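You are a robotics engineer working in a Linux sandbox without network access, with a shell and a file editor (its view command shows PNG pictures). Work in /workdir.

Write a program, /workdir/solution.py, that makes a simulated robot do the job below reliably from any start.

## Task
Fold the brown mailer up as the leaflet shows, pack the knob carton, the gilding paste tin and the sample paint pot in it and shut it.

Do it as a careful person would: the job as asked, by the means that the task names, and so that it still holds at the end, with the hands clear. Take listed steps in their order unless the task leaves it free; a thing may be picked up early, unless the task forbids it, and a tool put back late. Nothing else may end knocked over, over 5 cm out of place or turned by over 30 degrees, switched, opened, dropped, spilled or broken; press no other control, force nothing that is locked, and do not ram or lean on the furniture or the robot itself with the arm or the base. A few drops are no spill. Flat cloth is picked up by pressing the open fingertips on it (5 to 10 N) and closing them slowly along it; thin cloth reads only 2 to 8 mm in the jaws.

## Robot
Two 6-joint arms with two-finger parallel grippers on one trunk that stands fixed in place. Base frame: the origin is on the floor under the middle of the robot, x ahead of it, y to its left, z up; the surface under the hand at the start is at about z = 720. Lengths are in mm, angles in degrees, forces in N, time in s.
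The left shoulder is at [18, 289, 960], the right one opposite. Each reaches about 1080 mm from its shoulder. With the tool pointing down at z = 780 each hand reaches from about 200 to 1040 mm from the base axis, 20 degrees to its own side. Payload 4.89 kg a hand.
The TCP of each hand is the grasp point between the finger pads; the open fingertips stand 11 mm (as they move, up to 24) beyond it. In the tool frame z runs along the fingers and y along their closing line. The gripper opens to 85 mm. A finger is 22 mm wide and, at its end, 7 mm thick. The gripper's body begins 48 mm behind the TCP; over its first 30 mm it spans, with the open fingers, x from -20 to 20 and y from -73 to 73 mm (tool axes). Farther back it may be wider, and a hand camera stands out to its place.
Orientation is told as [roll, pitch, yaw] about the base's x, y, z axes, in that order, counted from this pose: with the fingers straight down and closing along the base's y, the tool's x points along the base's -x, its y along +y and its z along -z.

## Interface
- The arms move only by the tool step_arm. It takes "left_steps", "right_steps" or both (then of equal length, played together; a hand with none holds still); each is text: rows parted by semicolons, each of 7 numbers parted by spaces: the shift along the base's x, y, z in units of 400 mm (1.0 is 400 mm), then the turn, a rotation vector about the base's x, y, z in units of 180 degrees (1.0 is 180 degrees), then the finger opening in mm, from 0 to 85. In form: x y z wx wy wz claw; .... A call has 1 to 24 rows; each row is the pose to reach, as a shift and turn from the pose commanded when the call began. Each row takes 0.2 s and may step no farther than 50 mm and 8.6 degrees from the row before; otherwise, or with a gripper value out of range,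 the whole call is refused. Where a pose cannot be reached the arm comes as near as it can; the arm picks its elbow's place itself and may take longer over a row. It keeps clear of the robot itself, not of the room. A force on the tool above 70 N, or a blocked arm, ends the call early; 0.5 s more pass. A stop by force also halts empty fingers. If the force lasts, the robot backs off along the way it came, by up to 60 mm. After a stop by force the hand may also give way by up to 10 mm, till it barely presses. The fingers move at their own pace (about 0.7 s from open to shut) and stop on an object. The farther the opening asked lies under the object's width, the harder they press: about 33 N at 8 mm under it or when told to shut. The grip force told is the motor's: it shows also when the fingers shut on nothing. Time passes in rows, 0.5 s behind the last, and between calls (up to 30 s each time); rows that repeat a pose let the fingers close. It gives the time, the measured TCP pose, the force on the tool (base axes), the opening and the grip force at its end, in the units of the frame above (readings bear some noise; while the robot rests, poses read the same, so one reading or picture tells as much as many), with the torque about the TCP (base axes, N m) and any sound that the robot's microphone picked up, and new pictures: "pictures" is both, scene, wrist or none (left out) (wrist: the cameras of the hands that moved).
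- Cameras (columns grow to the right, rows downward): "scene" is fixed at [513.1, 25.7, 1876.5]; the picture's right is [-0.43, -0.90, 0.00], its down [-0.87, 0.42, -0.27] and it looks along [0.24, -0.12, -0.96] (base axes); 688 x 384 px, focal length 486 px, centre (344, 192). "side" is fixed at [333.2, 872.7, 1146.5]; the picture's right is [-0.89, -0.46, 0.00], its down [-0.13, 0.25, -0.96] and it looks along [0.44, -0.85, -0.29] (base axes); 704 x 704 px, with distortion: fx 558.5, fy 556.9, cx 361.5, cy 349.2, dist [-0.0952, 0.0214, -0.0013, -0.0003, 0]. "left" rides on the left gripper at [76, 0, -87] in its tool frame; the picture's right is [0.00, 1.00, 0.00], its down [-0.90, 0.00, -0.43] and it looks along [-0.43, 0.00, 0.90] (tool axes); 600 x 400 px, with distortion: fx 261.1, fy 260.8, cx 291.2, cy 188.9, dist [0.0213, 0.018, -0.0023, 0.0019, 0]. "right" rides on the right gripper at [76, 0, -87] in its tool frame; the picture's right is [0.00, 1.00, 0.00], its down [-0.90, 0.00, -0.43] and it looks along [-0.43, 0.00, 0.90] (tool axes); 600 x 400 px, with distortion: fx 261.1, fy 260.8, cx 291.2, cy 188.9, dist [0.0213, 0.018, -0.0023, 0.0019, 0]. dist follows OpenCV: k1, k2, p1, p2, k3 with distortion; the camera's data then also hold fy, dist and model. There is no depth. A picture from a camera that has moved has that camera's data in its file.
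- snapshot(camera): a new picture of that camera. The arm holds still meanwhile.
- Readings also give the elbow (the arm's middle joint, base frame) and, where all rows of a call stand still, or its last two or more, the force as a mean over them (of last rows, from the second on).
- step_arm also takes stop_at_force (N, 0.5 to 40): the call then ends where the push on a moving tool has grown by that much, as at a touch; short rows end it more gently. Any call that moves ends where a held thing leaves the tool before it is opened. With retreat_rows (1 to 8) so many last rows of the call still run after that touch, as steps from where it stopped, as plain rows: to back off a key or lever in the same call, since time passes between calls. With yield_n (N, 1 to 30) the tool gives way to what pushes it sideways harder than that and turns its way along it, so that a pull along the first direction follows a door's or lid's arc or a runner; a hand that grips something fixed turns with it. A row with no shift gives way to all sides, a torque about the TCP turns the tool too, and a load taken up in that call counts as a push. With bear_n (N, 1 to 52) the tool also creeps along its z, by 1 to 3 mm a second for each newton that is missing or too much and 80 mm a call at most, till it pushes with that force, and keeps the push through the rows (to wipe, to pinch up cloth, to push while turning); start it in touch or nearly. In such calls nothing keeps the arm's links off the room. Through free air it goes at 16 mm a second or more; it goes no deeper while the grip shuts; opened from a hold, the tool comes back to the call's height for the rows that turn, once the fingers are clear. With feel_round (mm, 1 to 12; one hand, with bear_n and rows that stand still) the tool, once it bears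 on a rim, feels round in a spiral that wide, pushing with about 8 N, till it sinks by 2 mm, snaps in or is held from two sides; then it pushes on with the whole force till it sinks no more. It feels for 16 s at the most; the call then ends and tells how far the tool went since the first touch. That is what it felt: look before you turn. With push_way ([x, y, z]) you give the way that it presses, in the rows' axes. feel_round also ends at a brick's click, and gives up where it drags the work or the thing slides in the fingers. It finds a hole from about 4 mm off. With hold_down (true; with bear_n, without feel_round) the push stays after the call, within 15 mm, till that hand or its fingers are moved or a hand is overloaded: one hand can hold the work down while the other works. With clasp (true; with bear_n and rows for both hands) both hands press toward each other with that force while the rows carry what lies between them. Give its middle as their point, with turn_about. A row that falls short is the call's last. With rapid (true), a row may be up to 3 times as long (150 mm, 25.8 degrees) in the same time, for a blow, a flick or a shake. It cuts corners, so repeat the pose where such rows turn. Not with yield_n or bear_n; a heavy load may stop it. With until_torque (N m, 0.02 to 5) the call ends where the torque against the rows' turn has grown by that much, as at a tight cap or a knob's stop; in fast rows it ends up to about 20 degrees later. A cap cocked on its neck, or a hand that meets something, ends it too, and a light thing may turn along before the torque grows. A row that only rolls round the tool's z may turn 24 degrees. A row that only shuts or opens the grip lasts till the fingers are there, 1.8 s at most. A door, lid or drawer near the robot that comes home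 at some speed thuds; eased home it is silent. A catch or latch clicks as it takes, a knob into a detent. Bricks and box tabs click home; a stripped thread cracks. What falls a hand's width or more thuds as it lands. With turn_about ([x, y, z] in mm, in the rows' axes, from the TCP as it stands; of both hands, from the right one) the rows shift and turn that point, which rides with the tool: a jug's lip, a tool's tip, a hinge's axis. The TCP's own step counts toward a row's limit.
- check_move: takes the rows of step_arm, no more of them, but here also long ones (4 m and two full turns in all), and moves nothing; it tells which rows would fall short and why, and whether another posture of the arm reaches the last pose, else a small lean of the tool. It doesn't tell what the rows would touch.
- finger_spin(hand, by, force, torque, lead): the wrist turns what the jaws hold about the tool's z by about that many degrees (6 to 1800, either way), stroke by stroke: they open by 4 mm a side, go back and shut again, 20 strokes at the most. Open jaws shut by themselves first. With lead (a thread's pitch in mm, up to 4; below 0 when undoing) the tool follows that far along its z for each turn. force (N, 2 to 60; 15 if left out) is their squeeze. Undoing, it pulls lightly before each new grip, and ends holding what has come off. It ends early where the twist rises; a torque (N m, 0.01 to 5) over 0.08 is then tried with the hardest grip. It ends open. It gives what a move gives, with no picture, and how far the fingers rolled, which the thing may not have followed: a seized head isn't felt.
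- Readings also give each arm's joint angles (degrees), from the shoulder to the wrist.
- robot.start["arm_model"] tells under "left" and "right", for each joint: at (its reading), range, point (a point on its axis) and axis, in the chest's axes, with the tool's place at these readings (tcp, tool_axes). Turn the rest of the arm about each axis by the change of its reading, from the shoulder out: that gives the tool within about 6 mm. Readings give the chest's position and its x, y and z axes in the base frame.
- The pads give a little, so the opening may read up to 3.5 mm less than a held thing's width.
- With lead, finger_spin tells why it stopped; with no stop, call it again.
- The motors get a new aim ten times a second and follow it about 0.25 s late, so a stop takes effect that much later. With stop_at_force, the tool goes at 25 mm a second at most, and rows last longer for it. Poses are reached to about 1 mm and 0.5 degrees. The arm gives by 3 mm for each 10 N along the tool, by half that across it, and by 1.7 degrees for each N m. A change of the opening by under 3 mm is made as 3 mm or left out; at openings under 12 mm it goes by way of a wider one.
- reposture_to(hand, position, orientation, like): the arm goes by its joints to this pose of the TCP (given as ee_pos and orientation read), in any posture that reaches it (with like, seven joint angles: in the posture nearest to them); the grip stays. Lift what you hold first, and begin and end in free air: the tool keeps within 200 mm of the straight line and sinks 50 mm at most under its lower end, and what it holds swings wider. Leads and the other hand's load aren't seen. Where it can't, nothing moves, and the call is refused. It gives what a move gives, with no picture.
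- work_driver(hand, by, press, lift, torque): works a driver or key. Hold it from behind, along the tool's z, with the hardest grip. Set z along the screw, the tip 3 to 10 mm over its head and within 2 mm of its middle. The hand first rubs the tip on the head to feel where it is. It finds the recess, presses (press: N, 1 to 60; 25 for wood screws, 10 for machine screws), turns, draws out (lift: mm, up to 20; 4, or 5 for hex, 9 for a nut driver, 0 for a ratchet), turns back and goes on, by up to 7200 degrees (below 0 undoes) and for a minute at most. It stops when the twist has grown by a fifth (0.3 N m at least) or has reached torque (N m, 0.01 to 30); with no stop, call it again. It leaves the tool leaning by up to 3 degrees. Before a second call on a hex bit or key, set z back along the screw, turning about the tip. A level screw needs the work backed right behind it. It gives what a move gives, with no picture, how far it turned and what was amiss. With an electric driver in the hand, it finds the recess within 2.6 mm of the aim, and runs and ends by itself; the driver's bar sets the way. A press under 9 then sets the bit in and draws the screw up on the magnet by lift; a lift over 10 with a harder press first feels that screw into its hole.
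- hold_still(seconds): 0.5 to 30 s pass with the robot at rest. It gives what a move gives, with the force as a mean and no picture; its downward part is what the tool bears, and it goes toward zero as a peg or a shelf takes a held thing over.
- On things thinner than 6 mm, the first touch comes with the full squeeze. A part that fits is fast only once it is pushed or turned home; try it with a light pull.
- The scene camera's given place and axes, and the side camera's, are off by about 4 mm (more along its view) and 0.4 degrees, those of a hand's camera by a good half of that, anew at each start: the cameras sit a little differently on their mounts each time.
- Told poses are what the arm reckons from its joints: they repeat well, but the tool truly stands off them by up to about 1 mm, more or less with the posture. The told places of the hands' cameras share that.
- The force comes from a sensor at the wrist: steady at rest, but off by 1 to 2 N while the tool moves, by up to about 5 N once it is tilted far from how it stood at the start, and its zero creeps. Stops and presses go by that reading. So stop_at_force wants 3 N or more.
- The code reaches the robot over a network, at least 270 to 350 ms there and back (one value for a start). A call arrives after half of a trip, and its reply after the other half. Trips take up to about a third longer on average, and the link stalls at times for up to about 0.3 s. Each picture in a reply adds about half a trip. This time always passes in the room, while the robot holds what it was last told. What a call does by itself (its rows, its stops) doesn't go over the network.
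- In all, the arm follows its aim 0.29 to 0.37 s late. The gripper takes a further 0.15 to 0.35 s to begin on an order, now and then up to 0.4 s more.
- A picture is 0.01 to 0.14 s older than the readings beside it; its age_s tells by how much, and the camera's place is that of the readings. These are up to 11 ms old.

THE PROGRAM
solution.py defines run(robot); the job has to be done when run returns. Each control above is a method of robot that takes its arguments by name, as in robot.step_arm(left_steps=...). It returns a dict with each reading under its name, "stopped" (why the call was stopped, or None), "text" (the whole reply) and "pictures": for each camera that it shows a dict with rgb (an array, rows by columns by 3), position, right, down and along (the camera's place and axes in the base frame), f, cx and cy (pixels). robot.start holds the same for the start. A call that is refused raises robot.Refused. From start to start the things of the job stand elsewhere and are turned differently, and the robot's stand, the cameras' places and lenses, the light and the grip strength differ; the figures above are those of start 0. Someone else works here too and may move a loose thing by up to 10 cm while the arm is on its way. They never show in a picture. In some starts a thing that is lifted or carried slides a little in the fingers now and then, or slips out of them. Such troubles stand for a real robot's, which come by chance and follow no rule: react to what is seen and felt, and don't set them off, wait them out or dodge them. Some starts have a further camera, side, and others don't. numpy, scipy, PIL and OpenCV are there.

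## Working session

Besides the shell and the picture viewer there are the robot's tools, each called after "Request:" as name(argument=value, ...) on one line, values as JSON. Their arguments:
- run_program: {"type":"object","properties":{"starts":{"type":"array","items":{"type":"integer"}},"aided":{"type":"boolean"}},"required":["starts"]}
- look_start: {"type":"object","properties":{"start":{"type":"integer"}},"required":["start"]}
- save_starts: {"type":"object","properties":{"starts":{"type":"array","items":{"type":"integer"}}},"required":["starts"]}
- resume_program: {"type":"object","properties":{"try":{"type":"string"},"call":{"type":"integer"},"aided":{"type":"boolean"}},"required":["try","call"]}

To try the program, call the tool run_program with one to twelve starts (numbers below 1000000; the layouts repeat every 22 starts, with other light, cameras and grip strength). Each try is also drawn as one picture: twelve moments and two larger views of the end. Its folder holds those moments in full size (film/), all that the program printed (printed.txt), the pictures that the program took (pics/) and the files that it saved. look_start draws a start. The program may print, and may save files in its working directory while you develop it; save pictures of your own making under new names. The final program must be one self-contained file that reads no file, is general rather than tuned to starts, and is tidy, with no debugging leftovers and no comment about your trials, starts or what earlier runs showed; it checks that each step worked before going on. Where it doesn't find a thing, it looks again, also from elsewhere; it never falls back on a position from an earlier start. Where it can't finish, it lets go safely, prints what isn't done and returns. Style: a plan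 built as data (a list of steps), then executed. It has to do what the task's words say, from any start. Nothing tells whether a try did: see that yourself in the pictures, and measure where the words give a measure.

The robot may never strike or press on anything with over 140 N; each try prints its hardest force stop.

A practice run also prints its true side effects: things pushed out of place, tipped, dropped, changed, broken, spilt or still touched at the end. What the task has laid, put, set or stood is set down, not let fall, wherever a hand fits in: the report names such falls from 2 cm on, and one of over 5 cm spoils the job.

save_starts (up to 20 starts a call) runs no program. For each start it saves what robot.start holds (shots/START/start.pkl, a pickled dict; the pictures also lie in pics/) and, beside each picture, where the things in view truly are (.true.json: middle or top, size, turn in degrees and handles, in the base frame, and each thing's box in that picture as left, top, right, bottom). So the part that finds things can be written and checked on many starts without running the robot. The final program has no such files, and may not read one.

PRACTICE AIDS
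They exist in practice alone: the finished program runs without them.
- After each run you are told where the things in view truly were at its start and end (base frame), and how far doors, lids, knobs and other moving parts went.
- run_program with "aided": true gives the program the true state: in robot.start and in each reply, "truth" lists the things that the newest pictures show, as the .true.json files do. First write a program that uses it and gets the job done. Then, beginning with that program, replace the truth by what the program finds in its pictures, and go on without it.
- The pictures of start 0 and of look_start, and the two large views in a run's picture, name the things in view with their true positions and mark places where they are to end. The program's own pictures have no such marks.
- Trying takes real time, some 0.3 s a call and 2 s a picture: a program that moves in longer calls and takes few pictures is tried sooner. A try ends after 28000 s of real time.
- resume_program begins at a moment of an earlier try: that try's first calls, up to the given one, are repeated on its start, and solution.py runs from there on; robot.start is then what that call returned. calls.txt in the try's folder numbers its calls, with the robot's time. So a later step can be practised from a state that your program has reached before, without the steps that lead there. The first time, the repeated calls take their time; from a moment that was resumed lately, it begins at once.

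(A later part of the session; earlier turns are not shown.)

```bash
cd /workdir; sed -n 1001,1430p solution.py
```

```text
# The shut fingertips' way under a raised flap, and then over it: u, z, and the lean outwards.
UNDER_FLAP = [(200, 18, 26), (185, 28, 34), (160, 36, 42), (135, 44, 45), (112, 51, 40),
              (96, 52, 30)]
OVER_FLAP = [(107, 52, 25), (103, 68, 18), (100, 75, 10), (89, 73, 3), (86, 68, 0), (83, 62, 0),
             (82, 58, 0), (78, 62, 0), (68, 64, 0), (68, 64, 0), (85, 75, 5), (150, 80, 25)]


def bend_flap(job, side):
    """Push a raised flap up against the ears, and crease it over their tops."""
    def under_flap(u, z, lean):
        azimuth = 90 - 90 * side
        return aim((side * u, 0, z), pitched(15 * (u < 120)) @ tilted(azimuth, lean, azimuth), 0,
                   (-11, 0, REACH))

    arms = job.arms
    arms.travel({side: [under_flap(230, 90, 18), under_flap(*UNDER_FLAP[0])]})
    arms.move({side: [under_flap(*row) for row in UNDER_FLAP]}, 14)
    arms.move({side: [astride(side, u, z, 0, lean) for u, z, lean in OVER_FLAP]}, 8)
    job.mailer = job.mailer.changed(folds=dict(zip(both(side, 0, *FLAP), (50, 45, 35))))


# The outer fingertip's u and z, the opening, and the lean outwards. That finger keeps the outer
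# wall up against the ears, while the inner one rolls the flap over and down.
RAISE = [(185, 29, 48, 48), (135, 36, 48, 48), (112, 44, 48, 48), (97, 47, 48, 46),
         (97, 47, 48, 30), (97, 46, 48, 15)]
ROLL = [(98, 45, 48, 3), (98, 38, 44, 0), (98, 27, 36, 0), (97, 17, 30, 0), (96, 13, 24, 0),
        (95, 13, 17, 0)]


def roll_wall(job, side):
    """Roll the flap over the ears, pinch it, and stroke it down until its tabs click in.

    Front and back wall have to lean out a little while the flap swings down between them.
    """
    def press_ears(depth):
        if side == LEFT:
            arms.move({RIGHT: [shifted(on_ears, -depth * UP), STAY]}, 4)

    def pinched(opening):
        arms.move({side: [astride(side, 95, 13, opening, 0)] * 4
                   + [astride(side, 90, 13, 0, 0)]}, 8)
        return arms.grip(side, 0) < 12

    arms = job.arms
    on_ears = (hold_ears if side == LEFT else hold_wall)(arms, -side)
    if job.mailer.folds[f"{HAND[side]} wall top"] < 25:
        bend_flap(job, side)
    beside = astride(side, *RAISE[0])
    arms.travel({side: [shifted(beside, (side * 30, 0, 50)), beside]})
    arms.move({side: [astride(side, *row) for row in RAISE]}, 12)
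    press_ears(0)
    arms.move({side: [pose for row in ROLL for pose in (astride(side, *row), STAY, STAY)]}, 8)
    require(any(map(pinched, (11, 26, 26))), "the inner wall has not come down")
    for depth in (16, 5, 4):
        if not arms.clicks:
            arms.move({side: [shifted(arms.pose(side), -depth * UP), STAY]}, 3)
    arms.ease(side)
    if not arms.clicks:
        press_ears(18)
    arms.grip(side, 40)
    arms.travel({side: [over_wall(side * 90, 85, 40), over_wall(side * 90, 75, 0, 12),
                        STAY, STAY, over_wall(side * 90, 70, 0, 12)]})
    arms.move({side: [over_wall(side * 90, 50, 0, 12), STAY]}, 4)
    if not arms.clicks:
        press_ears(0)
        arms.move({side: [over_wall(side * 90, 44, 0, 12), STAY]}, 3)
    arms.back_off(side, 50)
    press_ears(-10)
    if side == RIGHT:
        release_wall(arms, LEFT)
    arms.back_off(-side)


# ---------------------------------------------------------------- packing

# A lie is one way for a good to rest: what shows of it from above, its width in the jaws, how far
# above its bottom the fingertips hold it, and an allowance for a top that is not flat. The first
# lie is the upright one; a fall may bring on the others.
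Lie = namedtuple("Lie", "top width grip allowance", defaults=(0,))
# The wrist leans away from the standing lid, the more so the nearer the spot in the tray is to it.
Good = namedtuple("Good", "name spot lean lies")
GOODS = [Good("knob carton", (-33, -8), 10, [Lie(Top(34, 60, 28, "pale"), 34, 11),
                                             Lie(Top(28, 60, 34, "pale"), 28, 14)]),
         Good("gilding paste tin", (26, 25), 22, [Lie(Top(35, None, 20, "dark"), 43, 6.5),
                                                  Lie(Top(41, None, 20, "gold"), 40, 10.5),
                                                  Lie(Top(22, 43, 22, "gold"), 21, 15, 0.1)]),
         Good("sample paint pot", (30, -22), 6, [Lie(Top(40, None, 33, "pale"), 40, 15),
                                                 Lie(Top(37, None, 33, "pale"), 38, 15),
                                                 Lie(Top(33, 39, 24, "pale"), 33, 15, 0.1)])]
BOARD = 9.0  # thickness of the board that the goods wait on
VANTAGES = [(470, 230, 390), (270, 170, 360), (480, 20, 330), (270, -20, 340), (330, 320, 330),
            (150, -80, 340)]
GATE = (165, -25)  # beside the tray, where a good is lifted over the wall
LIKELY, SEEN, SURE = 0.75, 0.93, 1.08  # scores of a match


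def look_past_mailer(job, position):
    view = job.view_from(Pose(position, upright(), 0))
    view.clear &= view.silhouette(job.mailer) == 0
    return view


def sight(view, good, *search):
    """The first sure match among a good's lies, or else the best; and the lie that it is for."""
    matches = []
    for lie in good.lies:
        sighting = find_top(view, lie.top, *search)
        matches.append((sighting._replace(score=sighting.score + lie.allowance), lie))
        if sighting.score >= SURE:
            break
    return max(matches, key=lambda match: match[0].score)


def measure_good(job, good, place):
    """See a good from close above; a second, slanting view gets round a gloss on its top."""
    height = 170 if abs(job.mailer.local(place)[0]) > 160 else 260
    for offset in (45, -10):
        view = look_past_mailer(job, STATION.local(place) + (0, offset, height))
        middle = sight(view, good, BOARD, place, 110, 2)[0].place
        around = view.project(middle + 36 * np.array([heading(a) for a in range(0, 360, 10)]))
        floor = BOARD if np.median(view.sample(view.card, around)) > 0 else 0
        sighting, lie = sight(view, good, floor, middle, 10, 1)
        if sighting.score >= SEEN:
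            break
    return sighting, lie


def find_good(job, good):
    """Search for a good from afar, then measure it. Also gives its lie and its neighbours."""
    job.arms.frame = STATION
    for vantage in VANTAGES:
        view = look_past_mailer(job, vantage)
        rough, *others = [sight(view, other, BOARD, STATION.point(*vantage[:2]), 290, 2)[0]
                          for other in GOODS[GOODS.index(good):]]
        if rough.score < LIKELY:
            continue
        close, lie = measure_good(job, good, rough.place)
        if close.score >= SEEN:
            return close, lie, [other.place for other in others if other.score >= SEEN
                                and np.linalg.norm(other.place - close.place) > 25]
    raise Setback(f"the {good.name} is not to be seen")


def holding(lie, lean, place, camera=-90, opening=None):
    """The pose in which the hand holds a good whose bottom is at the place."""
    return aim(place + lie.grip * UP, tilted(camera, lean, camera), opening,
               (0, 0, reach(lie.width)))


def camera_sides(mailer, sighting, lie, neighbours):
    """The ways to turn the hand for a good; with the first, the jaws miss its neighbour."""
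    u, v, _ = min(neighbours, key=np.linalg.norm, default=(0, -1, 0))
    azimuths = np.degrees(np.arctan2(v, u)) + np.arange(0, 180, 15)
    if lie.top.length:
        azimuths = np.array([sighting.azimuth - mailer.yaw])
    easy = wrap(azimuths + 70, 180) - 70
    opposite = wrap(easy + 235) - 55
    return [*easy, *opposite[abs(opposite + 55) < 140]]


def room_beside(mailer, pose):
    """How far the hand keeps from the mailer while it comes straight down to the pose."""
    fingers = [(x, side * (pose.opening / 2 + y), 20)
               for x in (-11, 11) for y in (0, 8) for side in HAND]
    body = [(x, y, -45) for x in (-20, 20) for y in range(-72, 73, 12)]
    hand = pose.position + np.array([*fingers, *body, (90, 0, -70)]) @ pose.axes.T
    gaps = mailer.local(mailer.rims()[0])[:, None] - hand
    gaps[..., 2] = np.minimum(gaps[..., 2], 0)
    return np.linalg.norm(gaps, axis=2).min()


def set_down(arms, side, depth, opening):
    """Lower what the hand holds until it stands, and let go of it."""
    arms.move({side: [shifted(arms.pose(side), -depth * UP)]}, 3, True, stop_at_force=3)
    arms.grip(side, min(opening, 85))


def pack(job, good):
    arms, mailer = job.arms, job.mailer
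    sighting, lie, neighbours = find_good(job, good)
    arms.frame = mailer
    held, opening = partial(holding, lie, good.lean), lie.width + 20
    place = mailer.local(sighting.place)
    neighbours = [mailer.local(other) - place for other in neighbours]
    camera = max(camera_sides(mailer, sighting, lie, neighbours),
                 key=lambda camera: min(room_beside(mailer, held(place, camera, opening)), 15))
    by_the_tray = place[0] < GATE[0] + 40

    hover = place + UP * (150 if by_the_tray else 40)
    arms.travel({RIGHT: [held(hover + 40 * UP, camera, opening), held(hover, camera)]})
    require(not arms.move({RIGHT: [held(place, camera)]}, 5, stop_at_force=4),
            f"the fingers met something on their way round the {good.name}")
    require(-2.5 < arms.grip(RIGHT, lie.width - 4) - lie.width < 4,
            f"the {good.name} is not between the fingers")

    start, gate, spot = place * (1, 1, 0), np.array([*GATE, 0.0]), np.array([*good.spot, CARD])
    way = np.linspace(0, gate - place, 50)[:, :2]
    crowded = any(np.linalg.norm(way - other[:2], axis=1).min() < 75 for other in neighbours)
    height = UP * (82 if by_the_tray else 47 if crowded else 20)
    over_wall = [held(gate + 82 * UP), held(spot + 79 * UP)]
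    arms.move({RIGHT: [held(start + height, camera), STAY,
                       held(gate + height, camera if by_the_tray else -90), STAY,
                       over_wall[0], STAY, STAY, over_wall[1], STAY]}, 25, True)
    require(arms.width(RIGHT) > lie.width - 2.5, f"the {good.name} is no longer in the hand")
    if arms.move({RIGHT: [held(spot + 17 * UP)]}, 5, True, stop_at_force=4):
        arms.move({RIGHT: [over_wall[1], STAY, STAY, over_wall[0], STAY,
                           held(gate + (40, 0, 20))]}, 25, True)
        raise Setback(f"there is no room for the {good.name}")
    set_down(arms, RIGHT, 23, lie.width + 6)
    arms.travel({RIGHT: [shifted(arms.pose(RIGHT), 80 * UP), STAY, over_wall[0]]}, 25)


def check_packed(job, good):
    """The good has to show fairly well at its own spot, or plainly elsewhere in the tray."""
    for first in range(len(FROM_ABOVE)):
        view = job.look(lookouts=FROM_ABOVE[first:])
        taken = [job.mailer.point(*place) for place in job.packed]
        for middle, radius, score in ((good.spot, 10, LIKELY), ((0, 0), 70, SEEN)):
            sighting, _ = sight(view, good, CARD, job.mailer.point(*middle), radius, 1, taken)
            place = job.mailer.local(sighting.place)
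            if sighting.score >= score and abs(place[1]) < 42:
                job.packed.append(place)
                return
    raise Setback(f"the {good.name} is not in the tray")


# ---------------------------------------------------------------- shutting the lid

LID_HINGE = (57.5, 59.7)  # v and z
LID_LENGTH, LID_HALF_WIDTH = 109.7, 81.7


def by_lid(u, along, ahead, angle=0):
    """A point so far along the lid from its hinge, and so far ahead of its inner side."""
    return np.array([u, *LID_HINGE]) + pitched(angle) @ (0, -ahead, along)


def at_wing(side, beyond, ahead, opening, along=56):
    """From the side, with the front finger's pad so far beyond the wing's crease and ahead."""
    azimuth = 90 - 90 * side
    return aim(by_lid(side * (LID_HALF_WIDTH + beyond), along, ahead - opening / 2),
               tilted(azimuth, 55, azimuth), opening, (0, 0, reach(opening)))


# Fingertip paths: beyond the crease, ahead of the lid, and for the pinch the opening.
WING_SWEEP = [(37, -22), (36, 0), (32, 16), (22, 28), (10, 35), (-2, 36), (-13, 34), (-13, 34)]
WING_PINCH = [(25, 29, 45), (-2, 29, 45), (-14, 28, 45), (-24, 21, 40), (-31, 12, 30),
              (-33, 8, 14), (-33, 4.5, 6)]
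TUCK = [(36, -5), (31, 10), (21, 22), (10, 29), (0, 33), (-9, 35), (-9, 35)]


def pinch_wing(arms, side):
    """Sweep a wing round, then press it flat against the lid, so that it rests turned well in."""
    arms.travel({side: [at_wing(side, 110, -22, 0, 90), at_wing(side, *WING_SWEEP[0], 0)]})
    arms.move({side: [at_wing(side, *row, 0) for row in WING_SWEEP[1:]]}, 10)
    arms.travel({side: [at_wing(side, 45, 20, 0), at_wing(side, 50, 29, 45), STAY, STAY]}, 20)
    arms.move({side: [at_wing(side, *row) for row in WING_PINCH]}, 10)
    require(2 < arms.grip(side, 0) < 14, "the wing is not between the fingers")


def release_wing(arms, side):
    arms.move({side: [at_wing(side, -33, 15, 30)] * 4
               + [at_wing(side, -20, 28, 50), at_wing(side, 40, 28, 50)]}, 15)


def fold_lid_flaps(job):
    """Fold the wings and the tuck forward. The left hand steadies the lid by its wing."""
    def at_tuck(beyond, ahead, u=-5):
        return aim(by_lid(u, LID_LENGTH + beyond, ahead), upright(0), 0)

    arms = job.arms
    hold_wall(arms, RIGHT, 32)
    pinch_wing(arms, LEFT)
    release_wall(arms, RIGHT)
    arms.back_off(RIGHT)
    arms.travel({RIGHT: [over_wall(230, 110, 45)]})
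    pinch_wing(arms, RIGHT)
    release_wing(arms, RIGHT)
    arms.travel({RIGHT: [at_wing(RIGHT, 60, -10, 0, 190), at_tuck(75, -25, 20), at_tuck(36, -20)]})
    arms.move({RIGHT: [at_tuck(*row) for row in TUCK]}, 10)
    arms.travel({RIGHT: [at_tuck(15, 35), at_tuck(70, 25), at_tuck(70, 25, 200)]}, 25)
    release_wing(arms, LEFT)


FROM_THE_SIDE = [Pose((190, 25, 320), tilted(0, 24, -90), 0),
                 Pose((220, -10, 300), tilted(0, 30, -90), 0)]


def check_lid_flaps(job):
    """The wings show from above; lid and tuck, which stand edge on there, from the side."""
    wings = {"left wing": 100, "right wing": 100}
    job.look(wings | {"tuck": 50})
    job.look({"lid": 0, "tuck": 50}, FROM_THE_SIDE)
    require(min(map(job.mailer.folds.get, wings)) > 85, "a wing is not turned in")
    require(job.mailer.folds["tuck"] > 35, "the tuck is not folded")


# The lid's angle, and where the front finger holds the tuck: beyond the lid's end and ahead.
ARC = [(10, -4, 29), (20, -5, 29), (30, -6, 29), (40, -8, 28), (50, -10, 28), (58, -11, 28),
       (62, -11, 28), (65, -12, 28), (67, -13, 28), (69, -14, 28)]
# The lid's angle, how far along it the rear finger presses, the opening, and the wrist's pitch.
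PRESS = [(72, 82, 44, 20), (80, 85, 44, 0), (86, 85, 44, -8), (89, 92, 20, -8), (90, 100, 0, 0)]


def shut_lid(job):
    """Lead the lid over by its corner, the tuck held in; once that is inside, press it home."""
    def at_corner(angle, beyond, ahead, slack=1):
        opening = (max(ahead, 28) + 1.5) / cosd(angle / 2) + slack
        return aim(by_lid(-5, LID_LENGTH + beyond, ahead, angle), pitched(angle / 2) @ upright(0),
                   opening, (0, opening / 2, reach(opening)))

    def on_lid(angle, along, opening, pitch):
        return aim(by_lid(-5, along, -CARD / 2, angle), pitched(pitch) @ upright(0), opening,
                   (0, -opening / 2, reach(opening)))

    def behind(gap, z=25, u=-5):
        return aim((u, 68.2 + gap, z), tilted(125, 45, 125), 0)

    arms, start = job.arms, np.clip(job.mailer.folds["lid"], 0, 55)
    arms.travel({LEFT: [behind(50, 110, -190), behind(40, 60), behind(8)],
                 RIGHT: [shifted(parked(RIGHT), 120 * UP)]})
    arms.travel({RIGHT: [at_corner(start, 75, 10, 15)]})
    arms.move({LEFT: [behind(-1)],
               RIGHT: [at_corner(start, *row)
                       for row in ((55, 15, 15), (32, 26, 15), (10, 30, 10), (-3, 30, 4))]}, 10)
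    arms.move({RIGHT: [at_corner(*row) for row in ARC if row[0] > start] + [STAY] * 2}, 6)
    arms.move({RIGHT: [pose for row in PRESS for pose in (on_lid(*row), STAY, STAY)]}, 8)
    arms.touch(RIGHT, shifted(arms.pose(RIGHT), -12 * UP), 20)
    arms.back_off(RIGHT)
    arms.travel({LEFT: [behind(40, 80)]})


def check_shut(job):
    """A lid that was pressed home and whose tuck is not inside springs half open again."""
    job.look({"lid": 90, "tuck": 90}, FROM_THE_SIDE)
    require(job.mailer.folds["lid"] > 76, "the lid is not shut")


# ---------------------------------------------------------------- the plan

Step = namedtuple("Step", "title action check")
TRIES = 4


def folded(angles):
    """The check that the creases rest at about the given angles, or beyond."""
    def check(job):
        job.look(angles)
        short = [name for name, angle in angles.items() if job.mailer.folds[name] < angle - 15]
        require(not short, f"not folded far enough: {', '.join(short)}")
    return check


def check_rolled(job, side):
    """Locked tabs are heard rather than seen; but only they keep the walls upright."""
    if job.arms.clicks:
        job.mailer = job.mailer.changed(folds=both(side, 90, *FLAP, "front ear", "back ear"))
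    folded(both(side, 90, "outer wall") | {"front wall": 90, "back wall": 90})(job)
    require(job.arms.clicks, "the tabs have not clicked in")


PLAN = [
    Step("lay the blank square", lay_square, calibrate),
    Step("fold the front wall up", fold_front_wall, folded({"front wall": 72})),
    Step("start the back wall's crease", start_back_crease, folded({"back wall": 28})),
    Step("fold the back wall up", fold_back_wall, folded({"back wall": 66})),
    *(Step(f"fold the {HAND[side]} ears in", partial(fold_ears, side=side),
           folded(both(side, 85, "front ear", "back ear"))) for side in (RIGHT, LEFT)),
    *(Step(f"raise the {HAND[side]} flap", partial(raise_flap, side=side),
           folded(both(side, 45, "outer wall") | both(side, 10, "wall top", "inner wall")))
      for side in (RIGHT, LEFT)),
    *(Step(f"roll the {HAND[side]} wall in", partial(roll_wall, side=side),
           partial(check_rolled, side=side))
      for side in (LEFT, RIGHT)),
    *(Step(f"pack the {good.name}", partial(pack, good=good), partial(check_packed, good=good))
      for good in GOODS),
    Step("fold the lid's wings and tuck", fold_lid_flaps, check_lid_flaps),
    Step("shut the lid", shut_lid, check_shut),
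]


def release(arms, side):
    """Set down what the hand carries, and open it if it is shut on something."""
    arms.ease(side)
    width, opening = arms.width(side), arms.aims[side].opening
    if 25 < opening < width - 1:
        set_down(arms, side, 90, width + 6)
    elif 2 < width < 25 or opening < width - 1:
        arms.grip(side, min(width + 25, 85))


def let_go(arms):
    for action in (release, Arms.back_off):
        for side in HAND:
            try:
                action(arms, side)
            except (Setback, arms.robot.Refused) as trouble:
                print(f"  while letting go: {trouble}")


def carry_out(job, step):
    job.arms.clicks = 0
    for _ in range(TRIES):
        print(step.title)
        try:
            step.action(job)
        except Setback as setback:
            print(f"  setback: {setback}")
            let_go(job.arms)
        try:
            return step.check(job)
        except Setback as setback:
            print(f"  check failed: {setback}")
    raise Setback(f"{TRIES} tries did not do it")


def run(robot):
    job = Job(robot)
    for index, step in enumerate(PLAN):
        try:
            carry_out(job, step)
        except (Setback, robot.Refused) as trouble:
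            print(f"Giving up ({trouble}). Not done: {'; '.join(s.title for s in PLAN[index:])}.")
            let_go(job.arms)
            return
    print("The mailer is folded, packed and shut.")
```

```bash
cd /workdir; ls runs | tail -30; ls -t tmp | head -30; cat tmp/build.sh; tail -30 log.txt | cut -c1-300
```

```text
088_start132
089_start132
090_start132
091_start132
092_start145
092_start146
092_start147
092_start148
092_start149
092_start150
092_start151
092_start152
092_start153
092_start154
093_start153
094_start155
094_start156
094_start157
094_start158
094_start159
094_start160
094_start161
094_start162
094_start163
094_start164
094_start165
094_start166
095_start164
096_start164
097_start164
x5.py
x4.py
state164.py
m153.png
src_092
solution_092.py
before_wrap.py
x3.py
room2.py
room.py
v4.png
fp2.py
lies2.py
v3.png
dev.py
fp.txt
fp.py
lies.py
v2.png
crops.py
x2.py
v.png
solution_080.py
src_080
x1.py
src_077
rolls.py
t_tin.py
v071.png
src_069
#!/bin/bash
# build.sh            -> clean program;  build.sh dev "extra python" -> with hooks
cd /workdir; cat src/[a-p]_*.py > solution.py
if [ "$1" = dev ]; then cat tmp/dev.py >> solution.py; echo "$2" >> solution.py; fi
python3 -m pyflakes solution.py 2>/dev/null; python3 -c "import ast;ast.parse(open('solution.py').read())"; wc -l solution.py
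t88.6/1 r [439.4, -133.1, 756.4] [15.1, -9.9, -1.7] err [ 0.2 -0.1  0.1] F [0, 0, 0] w 0.0 0  
t92.5/1 r [503.2, -55.5, 757.3] [-0.0, 8.0, -0.4] err [ 0.2 -0.1  0. ] F [0, 0, 0] w 0.0 0  
t94.4/1 r [533.9, -64.7, 833.5] [-0.0, 0.0, -0.4] err [ 0.2 -0.1  0. ] F [0, 0, 0] w 0.0 0  
t96.9/1 r [538.4, -148.2, 755.6] [35.0, 0.0, -0.4] err [ 0.2 -0.1  0. ] F [0, 0, 0] w 0.0 0  
t99.0/1 r [538.4, -148.2, 738.3] [35.0, 0.0, -0.4] err [ 0.2 -0.1  0. ] F [0, 0, 0] w 0.0 0  
t100.5/1 r [538.4, -148.2, 738.3] [35.0, 0.0, -0.4] err [ 0.2 -0.1  0. ] F [0, 0, 0] w 0.0 0  
t102.6/1 l [545.3, 208.2, 832.9] [-40.0, -0.0, -0.3] err [ 0. -0. -0.] F [0, 0, 0] w 0.0 0  
t104.7/1 l [635.0, 144.5, 752.6] [-45.0, -0.0, -0.4] err [ 0.   0.1 -0. ] F [0, 0, 0] w 0.0 0  
t108.6/1 l [572.4, 56.2, 756.7] [-0.0, -15.0, -0.4] err [0. 0. 0.] F [0, 0, 0] w 0.0 0  
t110.5/1 l [529.6, 65.5, 833.0] [-0.0, -12.0, -0.4] err [-0.  0.  0.] F [0, 0, 0] w 0.0 0  
t112.0/1 l [479.9, 128.8, 843.5] [-0.0, 0.0, -0.4] err [0. 0. 0.] F [0, 0, 0] w 0.0 0  
t113.9/1 l [440.9, 135.1, 756.4] [-15.2, -9.9, 0.9] err [0.  0.  0.1] F [0, 0, 0] w 0.0 0  
t117.8/1 l [503.7, 56.7, 757.3] [-0.0, 8.0, -0.4] err [-0.   0.1  0. ] F [0, 0, 0] w 0.0 0  
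t119.7/1 l [534.5, 65.5, 833.5] [-0.0, 0.0, -0.4] err [0.  0.1 0. ] F [0, 0, 0] w 0.0 0  
t123.0/2 l [540.5, 222.4, 863.5] [-0.0, 0.0, -90.4] err [0. 0. 0.] F [0, 0, 0] w 0.0 0  
t125.1/2 r [543.0, -203.2, 839.4] [35.0, 0.0, -0.4] err [ 0.  0. -0.] F [0, 0, 0] w 0.0 0  
t127.6/2 r [539.0, -22.1, 754.4] [5.0, 0.0, 0.0] err [ 0.  -0.1  0. ] F [0, 0, 0] w 0.0 0  
t129.3/2 r [539.0, -22.1, 742.4] [5.0, 0.0, 0.0] err [ 0.  -0.1 -0. ] F [0, 0, 0] w 0.0 0  
t130.8/2 r [539.0, -22.1, 742.4] [5.0, 0.0, 0.0] err [ 0.  -0.1 -0. ] F [0, 0, 0] w 0.0 0  
t132.5/2 l [539.0, 233.4, 750.6] [-0.0, -2.0, -90.1] err [ 0.   0.1 -0. ] F [0, 0, 0] w 0.0 0  
t134.2/2 l [539.0, 233.4, 739.6] [-0.0, -2.0, -90.1] err [ 0.   0.1 -0. ] F [0, 0, 0] w 0.0 0  
t136.3/2 l [539.0, 221.4, 739.7] [-0.0, -2.0, -90.1] err [ 0.   0.1 -0. ] F [0, 0, 0] w 0.0 0  
t137.8/2 l [539.0, 217.4, 739.7] [-0.0, -2.0, -90.1] err [ 0.   0.1 -0. ] F [0, 0, 0] w 0.0 0  
t139.3/2 l [539.0, 213.4, 739.7] [-0.0, -2.0, -90.1] err [ 0.   0.1 -0. ] F [0, 0, 0] w 0.0 0  
t140.8/2 l [539.0, 209.4, 739.7] [-0.0, -2.0, -90.1] err [ 0.   0.1 -0. ] F [0, 0, 0] w 0.0 0  
t145.7/2 l [539.0, 186.7, 781.6] [-0.0, -2.0, -90.1] err [ 0. -0. -0.] F [0, 0, 0] w 0.0 0  
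t147.0/2 l [539.0, 198.6, 797.3] [-0.0, -2.0, -90.1] err [ 0.  0. -0.] F [0, 0, 0] w 0.0 0  
t152.5/2 l [539.0, 105.6, 823.8] [0.0, -40.0, -90.1] err [0.  0.1 0.1] F [0, 0, 0] w 0.0 0  
t155.0/2 l [539.0, 238.1, 872.1] [0.0, -20.0, -90.1] err [0.  0.1 0. ] F [0, 0, 0] w 0.0 0  
t157.1/2 r [544.0, -31.4, 861.4] [5.0, 0.0, 0.0] err [-0. -0.  0.] F [0, 0, 0] w 0.0 0  
```

```bash
cd /workdir; cat tmp/dev.py; echo ------; cat tmp/state164.py | head -40; echo ------; cat tmp/x5.py; echo -----; cat tmp/x4.py; ls runs/094_start164 runs/097_start164; sed -n 140,166p runs/094_start164/calls.txt | cut -c1-260
```

```text
# ======== development hooks ========
import time as _time, pickle as _pickle
_T0 = _time.time(); np.set_printoptions(suppress=True)
def _log(*a):
    with open('log.txt', 'a') as f: _print(*a, file=f)
_print = print
def print(*a, **k):
    _print(*a, **k); _log('##', *a)
def _abbr(n): return ''.join(w[0] for w in n.split())
_PIV={'back wall':(0,56.5),'front wall':(0,-56.5),'left outer wall':(-93.3,0),'right outer wall':(93.3,0),'brown mailer':(0,0)}
def _truth(reply): return {t['name'].replace('brown mailer ', ''): t for t in reply.get('truth') or []}
def _true_frame(T):
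    A=np.array([_PIV[n] for n in _PIV if n in T]); B=np.array([T[n].get('pivot',T[n]['centre'])[:2] for n in _PIV if n in T])
    if len(A)==0: return None
    a=A-A.mean(0); q=B-B.mean(0)
    yaw=np.degrees(np.arctan2((a[:,0]*q[:,1]-a[:,1]*q[:,0]).sum(),(a*q).sum()))
    if len(A)<3:
        if 'brown mailer' not in T: return None
        yaw=T['brown mailer']['yaw']
    c=B.mean(0)-turn(UP,yaw)[:2,:2]@A.mean(0)
    return Mailer(*c,yaw,{('tuck' if n=='tuck flap' else n.replace('lid wing','wing')):t['now'] for n,t in T.items() if 'now' in t})
def _folds(m): return " ".join("%s=%.0f"%(_abbr(n),a) if n not in ("front wall","back wall") else "%s=%.1f"%(_abbr(n),a) for n,a in m.folds.items() if abs(a)>1.5)
def _ears(T,m):
    o=''
    for n,t in T.items():
        if n.endswith(' ear') and t['now']>70:
            u,v,z=m.local(np.array(t['centre'])); o+=' %s%s:%.0f'%(n[0].upper(),n.split()[1][0].upper(),90-1.0*(np.degrees(np.arctan2(z-1.5,56.5-abs(v)))-47.2))
    return o
class _Spy:
    def __init__(s, robot): s.r=robot; s.start=robot.start; s.Refused=robot.Refused; s.n=0; s.shot=robot.start; s.time=0
    def snapshot(s, camera):
        s.n+=1; r=s.r.snapshot(camera=camera); _log(s.n,'snapshot',camera)
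        if camera=='right': s.shot=r
        return r
    def hold_still(s, **k): s.n+=1; return s.r.hold_still(**k)
    def step_arm(s, **k):
        s.n+=1; L=s.r.step_arm(**k); F=_JOB.arms.frame; s.time=L['time']; o=[]
        for h in ('left','right'):
            if h+'_steps' in k: o.append('%s %s F%s w%.1f/%.0f'%(h[0],np.round(F.local(np.array(L[h+'_ee_pos'])),1),np.round(np.array(L[h+'_contact_force'])@F.axes),L[h+'_gripper_width'],L[h+'_grasp_force']))
        m=_true_frame(_truth(L))
        extra=[l[:170] for l in L['text'].split('\n') if l and not any(l.startswith(x) for x in('time','left_','right_','chest','left j','right j','stops so','stopped in'))]
        _log(s.n,'t%.0f/%.0f'%(L['time'],_time.time()-_T0),*o,(L['stopped'] or '').replace('the force on the tool','F').replace('stopped in ','').replace(' hand','')[:44],*extra,'' if m is None else '| %s %.1f %s'%(np.round(F.local(m.origin)[:2],1),wrap(m.yaw-F.yaw),_folds(m)+_ears(_truth(L),m)))
        return L
def _compare(tag, job):
    e=job.mailer; m=_true_frame(_truth(job.arms.robot.shot))
    _log('   LOOK',tag,'c%d'%job.arms.robot.n,np.round(e.origin[:2],1),round(e.yaw,1),'share %.2f'%_SHARE[0],_folds(e))
    if m is not None: _log('   TRUE err',np.round(m.local(e.origin)[:2],1),round(wrap(e.yaw-m.yaw),2),_folds(m))
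    _pickle.dump((e.origin,e.yaw,e.folds,job.mount),open('state_%03d.pkl'%job.arms.robot.n,'wb'))
_SHARE=[0]
_fit=fit_mailer
def fit_mailer(*a,**k):
    r=_fit(*a,**k); _SHARE[0]=r[2]; return r
_look=Job.look
def _look2(job,*a,**k):
    try: return _look(job,*a,**k)
    finally: _compare('look',job)
Job.look=_look2
_top=find_top
def find_top(view,top,floor,middle,radius,pitch,taken=()):
    s=_top(view,top,floor,middle,radius,pitch,taken); n=[g.name for g in GOODS if top in [l.top for l in g.lies]]; t=_truth(_JOB.arms.robot.shot).get(n[0]) if n else None
    _log("   TOP",n,tuple(top)[:3],'floor',floor,'r',radius,'%.2f'%s.score,np.round(s.place),'az %.0f'%s.azimuth,'' if t is None else 'err %s true z %.0f yaw %.0f'%(np.round(s.place[:2]-t['centre'][:2]),t['centre'][2],t['yaw'])); return s
_find=find_blank
def find_blank(job):
    v=_find(job); _compare('find',job); _log('   CLOTH',cloth_on(job.mailer,v)); return v
_init=Job.__init__
def _init2(job,robot):
    global _JOB; _JOB=job; _init(job,robot)
    if RESUME and robot.start['time']>1:
        key=min(RESUME,key=lambda t:abs(t-robot.start['time'])); robot.n,o,yaw,folds,mount=RESUME[key]; job.mailer=job.arms.frame=Mailer(o[0],o[1],yaw,folds); job.mount=np.array(mount)
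        for side in HAND: job.arms.aims[side]=job.arms.aims[side]._replace(opening=0)
Job.__init__=_init2
_carry=carry_out
def carry_out(job,step):
    _log('STEP',step.title,'after call',job.arms.robot.n)
    _carry(job,step)
    if step.check is calibrate: _compare('calib',job); _log('   mount',np.round(job.mount,2))
_run=run
def run(robot):
    PLAN[:]=PLAN[FIRST:LAST] if robot.start['time']>1 or not RESUME else PLAN[:LAST0]
    spy=_Spy(robot); _run(spy); AFTER(_JOB); _print('sim %.0f real %.0f calls %d'%(spy.time,_time.time()-_T0,spy.n))
RESUME=None; FIRST=0; LAST=None; LAST0=None
def AFTER(job): pass
------
exec(open('/workdir/tmp/off.py').read())
import json,pickle,sys
from PIL import Image
def V(d,n):
    p=json.load(open(f'/workdir/runs/{d}/pics/{n}_right.json')); p['rgb']=np.array(Image.open(f'/workdir/runs/{d}/pics/{n}_right.png').convert('RGB'))
    for a,b in (('f','fx'),): p.setdefault(a,p.get(b))
    return View(p,0)
for d,cal,last,c in (('094_start164',('056','059','061'),'187',151),('092_start153',('057','060','062'),'188',153)):
    views=[V(d,n) for n in cal]
    m=search_place(views[:1],STATION,range(-8,9,2)); m,_,_=fit_mailer(views[:1],m,mount=np.zeros(6))
    m,mount,share=fit_mailer(views,m,mount=np.zeros(6)); print(d,m.origin.round(1),round(m.yaw,1),mount.round(2),round(share,2))
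    v=V(d,last); v.remount(mount)
    folds={'front wall':65,'back wall':58}
    for s in HAND: folds|=both(s,90,'front ear','back ear')|both(s,44,'outer wall')|both(s,10,'wall top','inner wall')
    m=m.changed(folds=folds)
    for _ in range(2): share,m=Job.explain(None,v,m,both(LEFT,45,'outer wall')|both(LEFT,10,'wall top','inner wall'))
    print('  ',m.origin.round(1),round(m.yaw,1),round(share,2),{k:round(float(a)) for k,a in m.folds.items() if abs(a)>1})
    pickle.dump((m.origin,m.yaw,m.folds,mount),open(f'/workdir/runs/{d}/state_{c:03d}.pkl','wb'))
------
def carry_out(job,step):
    arms=job.arms; S=arms.robot.start; F=arms.frame
    m=_true_frame(_truth(S))
    for h in ('left','right'): _print('START',h,F.local(np.array(S[h+'_ee_pos'])).round(1),(np.array(S[h+'_contact_force'])@F.axes).round(),S[h+'_gripper_width'],S[h+'_grasp_force'])
    if m is not None: _print('TRUE',F.local(m.origin).round(1),round(wrap(m.yaw-F.yaw),1),_folds(m))
    for cam in ('left','right'):
        m=_true_frame(_truth(arms.robot.snapshot(camera=cam)))
        if m is not None: _print('TRUE',cam,F.local(m.origin).round(1),round(wrap(m.yaw-F.yaw),1),_folds(m))
    arms.robot.snapshot(camera='scene'); _print(S['text'][:700])
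-----
def carry_out(job,step):
    arms=job.arms; S=arms.robot.start; F=arms.frame
    m=_true_frame(_truth(S))
    for h in ('left','right'): _print('START',h,F.local(np.array(S[h+'_ee_pos'])).round(1),(np.array(S[h+'_contact_force'])@F.axes).round(),S[h+'_gripper_width'],S[h+'_grasp_force'])
    if m is not None: _print('TRUE',F.local(m.origin).round(1),round(wrap(m.yaw-F.yaw),1),_folds(m))
    for cam in ('left','right'):
        m=_true_frame(_truth(arms.robot.snapshot(camera=cam)))
        if m is not None: _print('TRUE',cam,F.local(m.origin).round(1),round(wrap(m.yaw-F.yaw),1),_folds(m))
    for u,z,lean in OVER_FLAP[:9]:
        arms.move({LEFT:[astride(LEFT,u,z,0,lean)]},8)
        _print(u,z,'L',arms.force(LEFT).round(),'R',arms.force(RIGHT).round(),F.local(arms.reading(LEFT,'ee_pos')).round(1),F.local(arms.reading(RIGHT,'ee_pos')).round(1))
runs/094_start164:
calls.txt
film
film.png
pics
printed.txt
solution.py
state_151.pkl

runs/097_start164:
calls.txt
film
film.png
log.txt
pics
printed.txt
solution.py
140 354.2 s step_arm
141 359.6 s step_arm
142 361.2 s step_arm
143 366.0 s step_arm
144 369.2 s step_arm
145 375.1 s step_arm
146 378.8 s step_arm
147 381.0 s step_arm
148 384.8 s step_arm
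149 387.2 s step_arm
150 387.5 s snapshot
151 390.5 s step_arm
152 394.1 s step_arm
153 399.9 s step_arm
154 403.8 s step_arm
155 407.8 s step_arm
156 411.3 s step_arm
157 416.4 s step_arm
158 417.8 s step_arm
159 419.4 s step_arm
160 421.0 s step_arm
161 423.0 s step_arm
162 425.0 s step_arm
163 429.7 s step_arm
164 432.2 s step_arm
165 432.5 s snapshot
166 435.4 s step_arm
```

```bash
cd /workdir; cat runs/094_start164/printed.txt | head -30; echo; cat runs/097_start164/printed.txt | cut -c1-400 | head -30; echo; cat runs/096_start164/printed.txt | cut -c1-300 | head -30; echo; cat runs/095_start164/log.txt | cut -c1-260 | head -40; ls runs/097_start164/pics
```

```text
lay the blank square
fold the front wall up
start the back wall's crease
fold the back wall up
fold the right ears in
fold the left ears in
raise the right flap
raise the left flap
roll the left wall in
  setback: a hand was stopped: stopped in row 22 (left hand): the force on the tool passed its limit at 70 N (the readings are from after the stop); the commanded pose is now the measured one
  check failed: not folded far enough: left outer wall, front wall, back wall
roll the left wall in
roll the right wall in
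pack the knob carton
pack the gilding paste tin
pack the sample paint pot
fold the lid's wings and tuck
shut the lid
The mailer is folded, packed and shut.

START left [-92.9  -4.6  94.8] [-1.  0.  2.] 0.0 22.4
START right [87.6  2.4 62.1] [-1. -1.  3.] 24.4 0.0
TRUE [5.8 1.7 0. ] -1.4 lfe=90 lbe=90 low=90 lwt=13 liw=22 rfe=98 rbe=99 row=44 riw=20
TRUE left [5.8 1.7 0. ] -1.4 lfe=90 lbe=90 low=90 lwt=13 liw=22 rfe=98 rbe=99 row=44 riw=20
TRUE right [5.8 1.7 0. ] -1.4 lfe=90 lbe=90 low=90 lwt=13 liw=22 rfe=98 rbe=99 row=44 riw=20
time: 416.4
left_ee_pos: [545.5, 97.2, 814.8]
left_orientation: [-1.4, -15.5, 1.1]
left_contact_force: [0.0, 1.2, 1.6]
left_ft_torque: [-0.05, 0.04, -0.05]
left_gripper_width: 0.0
left_grasp_force: 22.4
left_joint angles: [22.4, 26.0, 0.0, 118.6, 159.4, 94.8, 22.7]
left_elbow: [229.9, 342.1, 1342.1]
right_ee_pos: [555.9, -83.1, 782.1]
right_orientation: [-11.3, -0.2, 91.0]
right_contact_force: [-1.3, 0.9, 3.4]
right_ft_torque: [-0.17, 0.0, -0.03]
right_gripper_width: 24.4
right_grasp_force: 0.0
right_joint angles: [22.9, 31.4, 0.0, 113.8, 155.7, 94.0, -68.4]
right_elbow: [261.1, -326.9, 1323.1]
left joints allow a turn about the tool's z of: [190.0, -150.0]
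chest position: [-0.1, -0.3, 960.0
The mailer is folded, packed and shut.
sim 0 real 26 calls 160

START left [-118.4   -3.4   66.6] [-3.  2.  1.] 0.0 17.8
START right [87.2  2.  60.8] [ 0.  0. 25.] 27.2 4.2
TRUE [-0.3 -0.9  0. ] 0.1 lfe=89 lbe=90 low=88 liw=16 rfe=93 rbe=94 row=45 riw=20
TRUE left [ 0.1 -0.9  0. ] 0.1 lfe=90 lbe=90 low=88 liw=16 rfe=93 rbe=94 row=45 riw=20
TRUE right [ 0.1 -0.9  0. ] 0.1 lfe=90 lbe=90 low=88 liw=16 rfe=93 rbe=94 row=45 riw=20
107 52 L [0. 1. 1.] R [-0.  1. 25.] [-115.9   -5.8   72.1] [87.1  2.  60.7]
103 68 L [-3.  1. -1.] R [ 3. -0. 25.] [-109.9   -6.2   89. ] [88.2  1.9 60.8]
100 75 L [-0.  1.  1.] R [-2. -0. 24.] [-103.5   -5.8   97.2] [86.6  1.9 60.4]
89 73 L [-11.   0.   3.] R [-1.  0. 24.] [-92.2  -6.5  96. ] [86.7  2.  60.4]
86 68 L [-9. -1. 10.] R [-1.  0. 25.] [-87.3  -6.4  93.8] [86.7  2.  60.4]
83 62 L [-8. -2. 15.] R [-0.  1. 24.] [-84.1  -6.4  89.4] [86.8  2.  60.5]
82 58 L [-13.  -5.  25.] R [-0.  1. 24.] [-83.9  -6.4  88.9] [86.8  2.  60.5]
78 62 L [-5. -0. 12.] R [-1.  1. 25.] [-78.5  -5.7  89.1] [86.8  2.  60.5]
68 64 L [-3.  1.  5.] R [-1.  1. 25.] [-67.5  -5.7  88.6] [86.8  2.  60.5]
The mailer is folded, packed and shut.
sim 427 real 78 calls 167

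STEP roll the left wall in after call 151
## roll the left wall in
152 t394/687 r [94.7  0.6 81.3] F[-1.  0.  0.] w84.8/0  | [-0.2 -0.6] 0.2 fw=65.0 bw=57.8 liw=16 rfe=85 rbe=84 row=45 riw=20 RF:63 RB:58
153 t400/697 r [87.9  1.  67.7] F[-1. -0.  7.] w24.0/0  | [-0.2 -0.6] 0.2 fw=91.4 bw=91.4 liw=16 rfe=92 rbe=94 row=45 riw=20 RB:90 RF:90
154 t404/704 r [87.1  2.  60.9] F[ 2.  0. 25.] w26.0/4  | [-0.2 -0.6] 0.2 fw=92.4 bw=92.4 l=-3 liw=16 rfe=92 rbe=93 row=45 riw=20 RB:92 RF:91
155 t408/714 l [-220.    -0.5   34.3] F[0. 1. 1.] w0.0/23  | [-0.2 -0.7] 0.2 fw=92.4 bw=92.4 low=44 liw=16 rfe=92 rbe=94 row=45 riw=20 RB:92 RF:91
156 t411/723 l [-117.8   -3.9   66.4] F[-3.  3.  0.] w0.0/18  | [-0.3 -0.9] 0.1 lfe=90 lbe=90 low=88 liw=16 rfe=92 rbe=94 row=45 riw=20 RB:92 RF:91 LF:92 LB:91
157 t417/739 l [-73.5  -5.2  89.3] F[-3. -0.  8.] w0.0/18  | [ 1.4 -0.6] -0.2 lfe=91 lbe=92 low=90 lwt=64 liw=29 lw=-2 rfe=94 rbe=96 row=44 riw=20 RB:91 RF:91 LF:92 LB:91
158 t421/750 l [-159.9   -6.2  100.7] F[0. 1. 1.] w0.0/23  | [ 1.4 -0.6] -0.2 lfe=91 low=90 lwt=43 liw=21 lw=-3 rfe=94 rbe=96 row=44 riw=20 RB:91 RF:91 LF:92
159 t423/755 l [-184.1   -8.4   60.3] F[1. 2. 2.] w48.4/0  | [ 1.4 -0.5] -0.1 fw=92.4 bw=91.7 lfe=91 low=90 lwt=41 rfe=94 rbe=96 row=44 riw=20 RB:91 RF:91 LF:92
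160 t428/766 l [-79.3  -7.2  74.2] F[-2. -1.  6.] w48.8/2  | [ 1.4 -0.6] -0.2 lfe=90 lbe=90 low=90 lwt=58 liw=41 rfe=94 rbe=96 row=44 riw=20 RB:91 RF:91 LF:91 LB:91
161 t430/772 r [87.5  0.7 67.4] F[-1.  1.  5.] w22.8/0  | [ 1.4 -0.6] -0.2 lfe=90 lbe=90 low=90 lwt=63 liw=40 rfe=93 rbe=95 row=44 riw=20 RB:84 LF:85 RF:85 LB:84
162 t436/783 l [-85.7  -6.   37.7] F[ 1. -1.  7.] w22.0/13  | [-0.9 -0.5] -0.2 lfe=89 lbe=89 low=89 lwt=85 liw=80 rfe=90 rbe=92 row=44 riw=20 LF:87 LB:87 RB:86 RF:87
163 t438/790 l [-90.2  -6.3  37.9] F[1. 1. 1.] w9.2/27 row 5 (right): the held thing left the tool; | [ 0.4 -0.9] 0.1 lfe=90 lbe=90 low=90 lwt=71 liw=110 rfe=90 rbe=91 row=44 riw=20 LF:86 LB:87 RB:88 RF:85
164 t440/793 l [-90.1  -5.8  37.8] F[-2. -1.  6.] w9.2/28  | [ 0.4 -0.5] -0.2 lfe=90 lbe=90 low=90 lwt=71 liw=109 rfe=90 rbe=91 row=44 riw=20 LF:86 LB:87 RB:86 RF:85
165 t441/797 l [-89.9  -5.8  37.7] F[-1. -2.  5.] w9.2/28  | [ 0.4 -0.2] -0.2 lfe=90 lbe=90 low=90 lwt=71 liw=109 rfe=90 rbe=91 row=44 riw=20 LF:85 LB:87 RB:87 RF:86
166 t443/803 l [-90.1  -4.8  33.4] F[-4. -5. 34.] w9.2/28  heard: click, click | [ 0.4 -0.2] -0.2 lfe=90 lbe=90 low=90 lwt=81 liw=100 rfe=90 rbe=91 row=44 riw=20 LF:85 LB:87 RB:87 RF:86
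167 t445/807 l [-90.1  -5.1  33.4] F[-0.  1.  2.] w9.2/28  | [ 0.4 -0.2] -0.2 lfe=90 lbe=90 low=90 lwt=81 liw=99 rfe=90 rbe=91 row=44 riw=20 LF:85 LB:87 RB:87 RF:86
168 t446/811 l [-89.6  -4.6  33.3] F[-0.  0.  0.] w40.4/0  | [0.4 0.1] -0.5 lfe=90 lbe=90 low=90 lwt=81 liw=98 rfe=90 rbe=91 row=44 riw=20 LF:87 LB:88 RB:87 RF:87
169 t449/815 l [-90.   -4.4  92.9] F[-0.  1.  0.] w0.0/21  | [0.4 0.1] -0.5 lfe=90 lbe=90 low=90 lwt=81 liw=98 rfe=90 rbe=91 row=44 riw=20 RB:87 RF:87 LF:87 LB:88
170 t451/820 l [-88.4  -4.6  86.2] F[ 0. -4. 31.] w0.0/18  | [0.4 0.1] -0.5 lfe=90 lbe=90 low=90 lwt=94 liw=87 rfe=90 rbe=91 row=44 riw=20 RB:87 RF:87 LF:87 LB:88
171 t453/824 l [-90.1 -15.3 121.6] F[-0.  1. -0.] w0.0/20  | [ 0.4 -0.2] -0.2 lfe=90 low=90 lwt=92 liw=87 rfe=90 rbe=91 row=44 riw=20 RB:87 RF:87 LF:88
172 t455/827 r [87.6  0.5 77.2] F[-1.  1. -1.] w21.2/0  | [ 0.1 -0.5] -0.2 lfe=90 low=90 lwt=92 liw=87 rfe=85 rbe=84 row=44 riw=20 RB:88 RF:87 LF:88
173 t457/829 r [ 87.8 -11.4 146.1] F[-1. -0. -1.] w21.2/0  | [ 0.1 -0.5] -0.1 lfe=90 lbe=90 low=90 lwt=92 liw=87 rfe=85 riw=20 LF:88 LB:86 RF:87
174 t461/833 l [-259.3  -39.7  170. ] F[0. 1. 0.] w0.0/21 r [260.3 -40.2 169.4] F[-1. -0. -0.] w0.0/22  | [ 0.1 -0.5] -0.2 lfe=90 low=90 lwt=92 liw=87 rfe=85 rbe=84 row=44 riw=20 RF:87 LF:88 RB:88
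175 t464/836 r [ -0.4 -20.1 249.8] F[-1.  0.  0.] w0.0/22  | [-0.  -0.6] -0.4 fw=87.7 bw=87.9 lfe=90 lbe=90 low=90 lwt=92 liw=87 LF:88 LB:87
176 snapshot right
177 t467/841 r [260.  -40.2 170.3] F[-1.  0. -0.] w0.0/22  | [ 0.1 -0.5] -0.2 lfe=90 low=90 lwt=92 liw=87 rfe=85 rbe=84 row=44 riw=20 RF:87 LF:88 RB:88
   LOOK look c177 [551.6   4. ] -89.3 share 0.89 fw=94.8 bw=87.1 lfe=90 lbe=90 low=89 lwt=88 liw=90 rfe=91 rbe=88 row=43 rwt=11 riw=10
   TRUE err [0.5 0.3] 0.05 fw=87.7 bw=87.9 lfe=90 lbe=90 low=90 lwt=92 liw=87
## The mailer is folded, packed and shut.
199_left.json
199_left.png
200_right.json
200_right.png
201_scene.json
201_scene.png
```

```bash
cd /workdir; tail -22 runs/096_start164/solution.py | cut -c1-700; echo; sed -n 150,162p runs/092_start153/calls.txt; cat runs/092_start153/printed.txt | sed -n 9,12p; cat runs/094_start164/pics/187_right.json | head -c 300; ls runs/094_start164/pics | tr '\n' ' ' | cut -c1-900
```

```text
def carry_out(job,step):
    _log('STEP',step.title,'after call',job.arms.robot.n)
    _carry(job,step)
    if step.check is calibrate: _compare('calib',job); _log('   mount',np.round(job.mount,2))
_run=run
def run(robot):
    PLAN[:]=PLAN[FIRST:LAST] if robot.start['time']>1 or not RESUME else PLAN[:LAST0]
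    spy=_Spy(robot); _run(spy); AFTER(_JOB); _print('sim %.0f real %.0f calls %d'%(spy.time,_time.time()-_T0,spy.n))
RESUME=None; FIRST=0; LAST=None; LAST0=None
def AFTER(job): pass
FIRST=8; LAST=9; RESUME={411.3: (156, [551.86, 4.43, 720.0], -88.91, {'front wall': 66.2, 'back wall': 59.0, 'lid': 0.0, 'tuck': 0.0, 'left front ear': 91.6, 'left back ear': 86.3, 'left outer wall': 43.4, 'left wall top': 8.9, 'left inner wall': 8.9, 'left wing': 0.0, 'right front ear': 90.7, 'right back ear': 86.9, 'right outer wall': 42.4, 'right wall top': 11.7, 'right inner wall': 11.4, 'right wing': 0.0}, [4.179, -0.34, 2.489, 0.078, -0.145, 0.008]), 422.2: (158, [543.71, 3.81, 720.0], -88.1, {'front wall': 66.4, 'back wall': 59.4, 'lid': 0.0, 'tuck': 0.0, 'left front ear': 93.0, 'left back ear': 86.9, 'left outer wall': 42.6, 'left wall top': 10.4, 'left inner wall': 9.5, 'left wing':
exec('''def carry_out(job,step):
    arms=job.arms; S=arms.robot.start; F=arms.frame
    m=_true_frame(_truth(S))
    for h in ('left','right'): _print('START',h,F.local(np.array(S[h+'_ee_pos'])).round(1),(np.array(S[h+'_contact_force'])@F.axes).round(),S[h+'_gripper_width'],S[h+'_grasp_force'])
    if m is not None: _print('TRUE',F.local(m.origin).round(1),round(wrap(m.yaw-F.yaw),1),_folds(m))
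    for cam in ('left','right'):
        m=_true_frame(_truth(arms.robot.snapshot(camera=cam)))
        if m is not None: _print('TRUE',cam,F.local(m.origin).round(1),round(wrap(m.yaw-F.yaw),1),_folds(m))
    for u,z,lean in OVER_FLAP[:9]:
        arms.move({LEFT:[astride(LEFT,u,z,0,lean)]},8)
        _print(u,z,'L',arms.force(LEFT).round(),'R',arms.force(RIGHT).round(),F.local(arms.reading(LEFT,'ee_pos')).round(1),F.local(arms.reading(RIGHT,'ee_pos')).round(1))''')

150 395.5 s step_arm
151 397.9 s step_arm
152 398.3 s snapshot
153 401.5 s step_arm
154 405.1 s step_arm
155 411.0 s step_arm
156 414.8 s step_arm
157 418.8 s step_arm
158 422.2 s step_arm
159 427.4 s step_arm
160 428.9 s step_arm
161 430.5 s step_arm
162 432.3 s step_arm
roll the left wall in
  setback: a hand was stopped: stopped in row 22 (left hand): the force on the tool passed its limit at 70 N (the readings are from after the stop); the commanded pose is now the measured one
  check failed: not folded far enough: left outer wall, front wall, back wall
roll the left wall in
{"position": [455.7, 3.3, 1056.2], "right": [-0.0194, 0.9998, 0.001], "down": [0.9026, 0.017, 0.4301], "along": [0.43, 0.0093, -0.9028], "f": 261.1, "cx": 291.2, "cy": 188.9, "fy": 260.8, "dist": [0.0213, 0.018, -0.0023, 0.0019, 0], "model": "radial", "age_s": 0.078}000_left.json 000_left.png 000_right.json 000_right.png 000_scene.json 000_scene.png 000_side.json 000_side.png 004_right.json 004_right.png 013_right.json 013_right.png 026_right.json 026_right.png 027_scene.json 027_scene.png 041_right.json 041_right.png 042_scene.json 042_scene.png 054_right.json 054_right.png 056_right.json 056_right.png 059_right.json 059_right.png 061_right.json 061_right.png 084_right.json 084_right.png 101_right.json 101_right.png 115_right.json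 115_right.png 131_right.json 131_right.png 148_right.json 148_right.png 168_right.json 168_right.png 187_right.json 187_right.png 204_right.json 204_right.png 233_right.json 233_right.png 259_right.json 259_right.png 263_right.json 263_right.png 265_right.json 265_right.png 278_right.json 278_right.png 281_right.json 281_right.png 283_right.json 283_right.png 296_right.json 296_right.png 299_right.json 299_right.png 301_r
```

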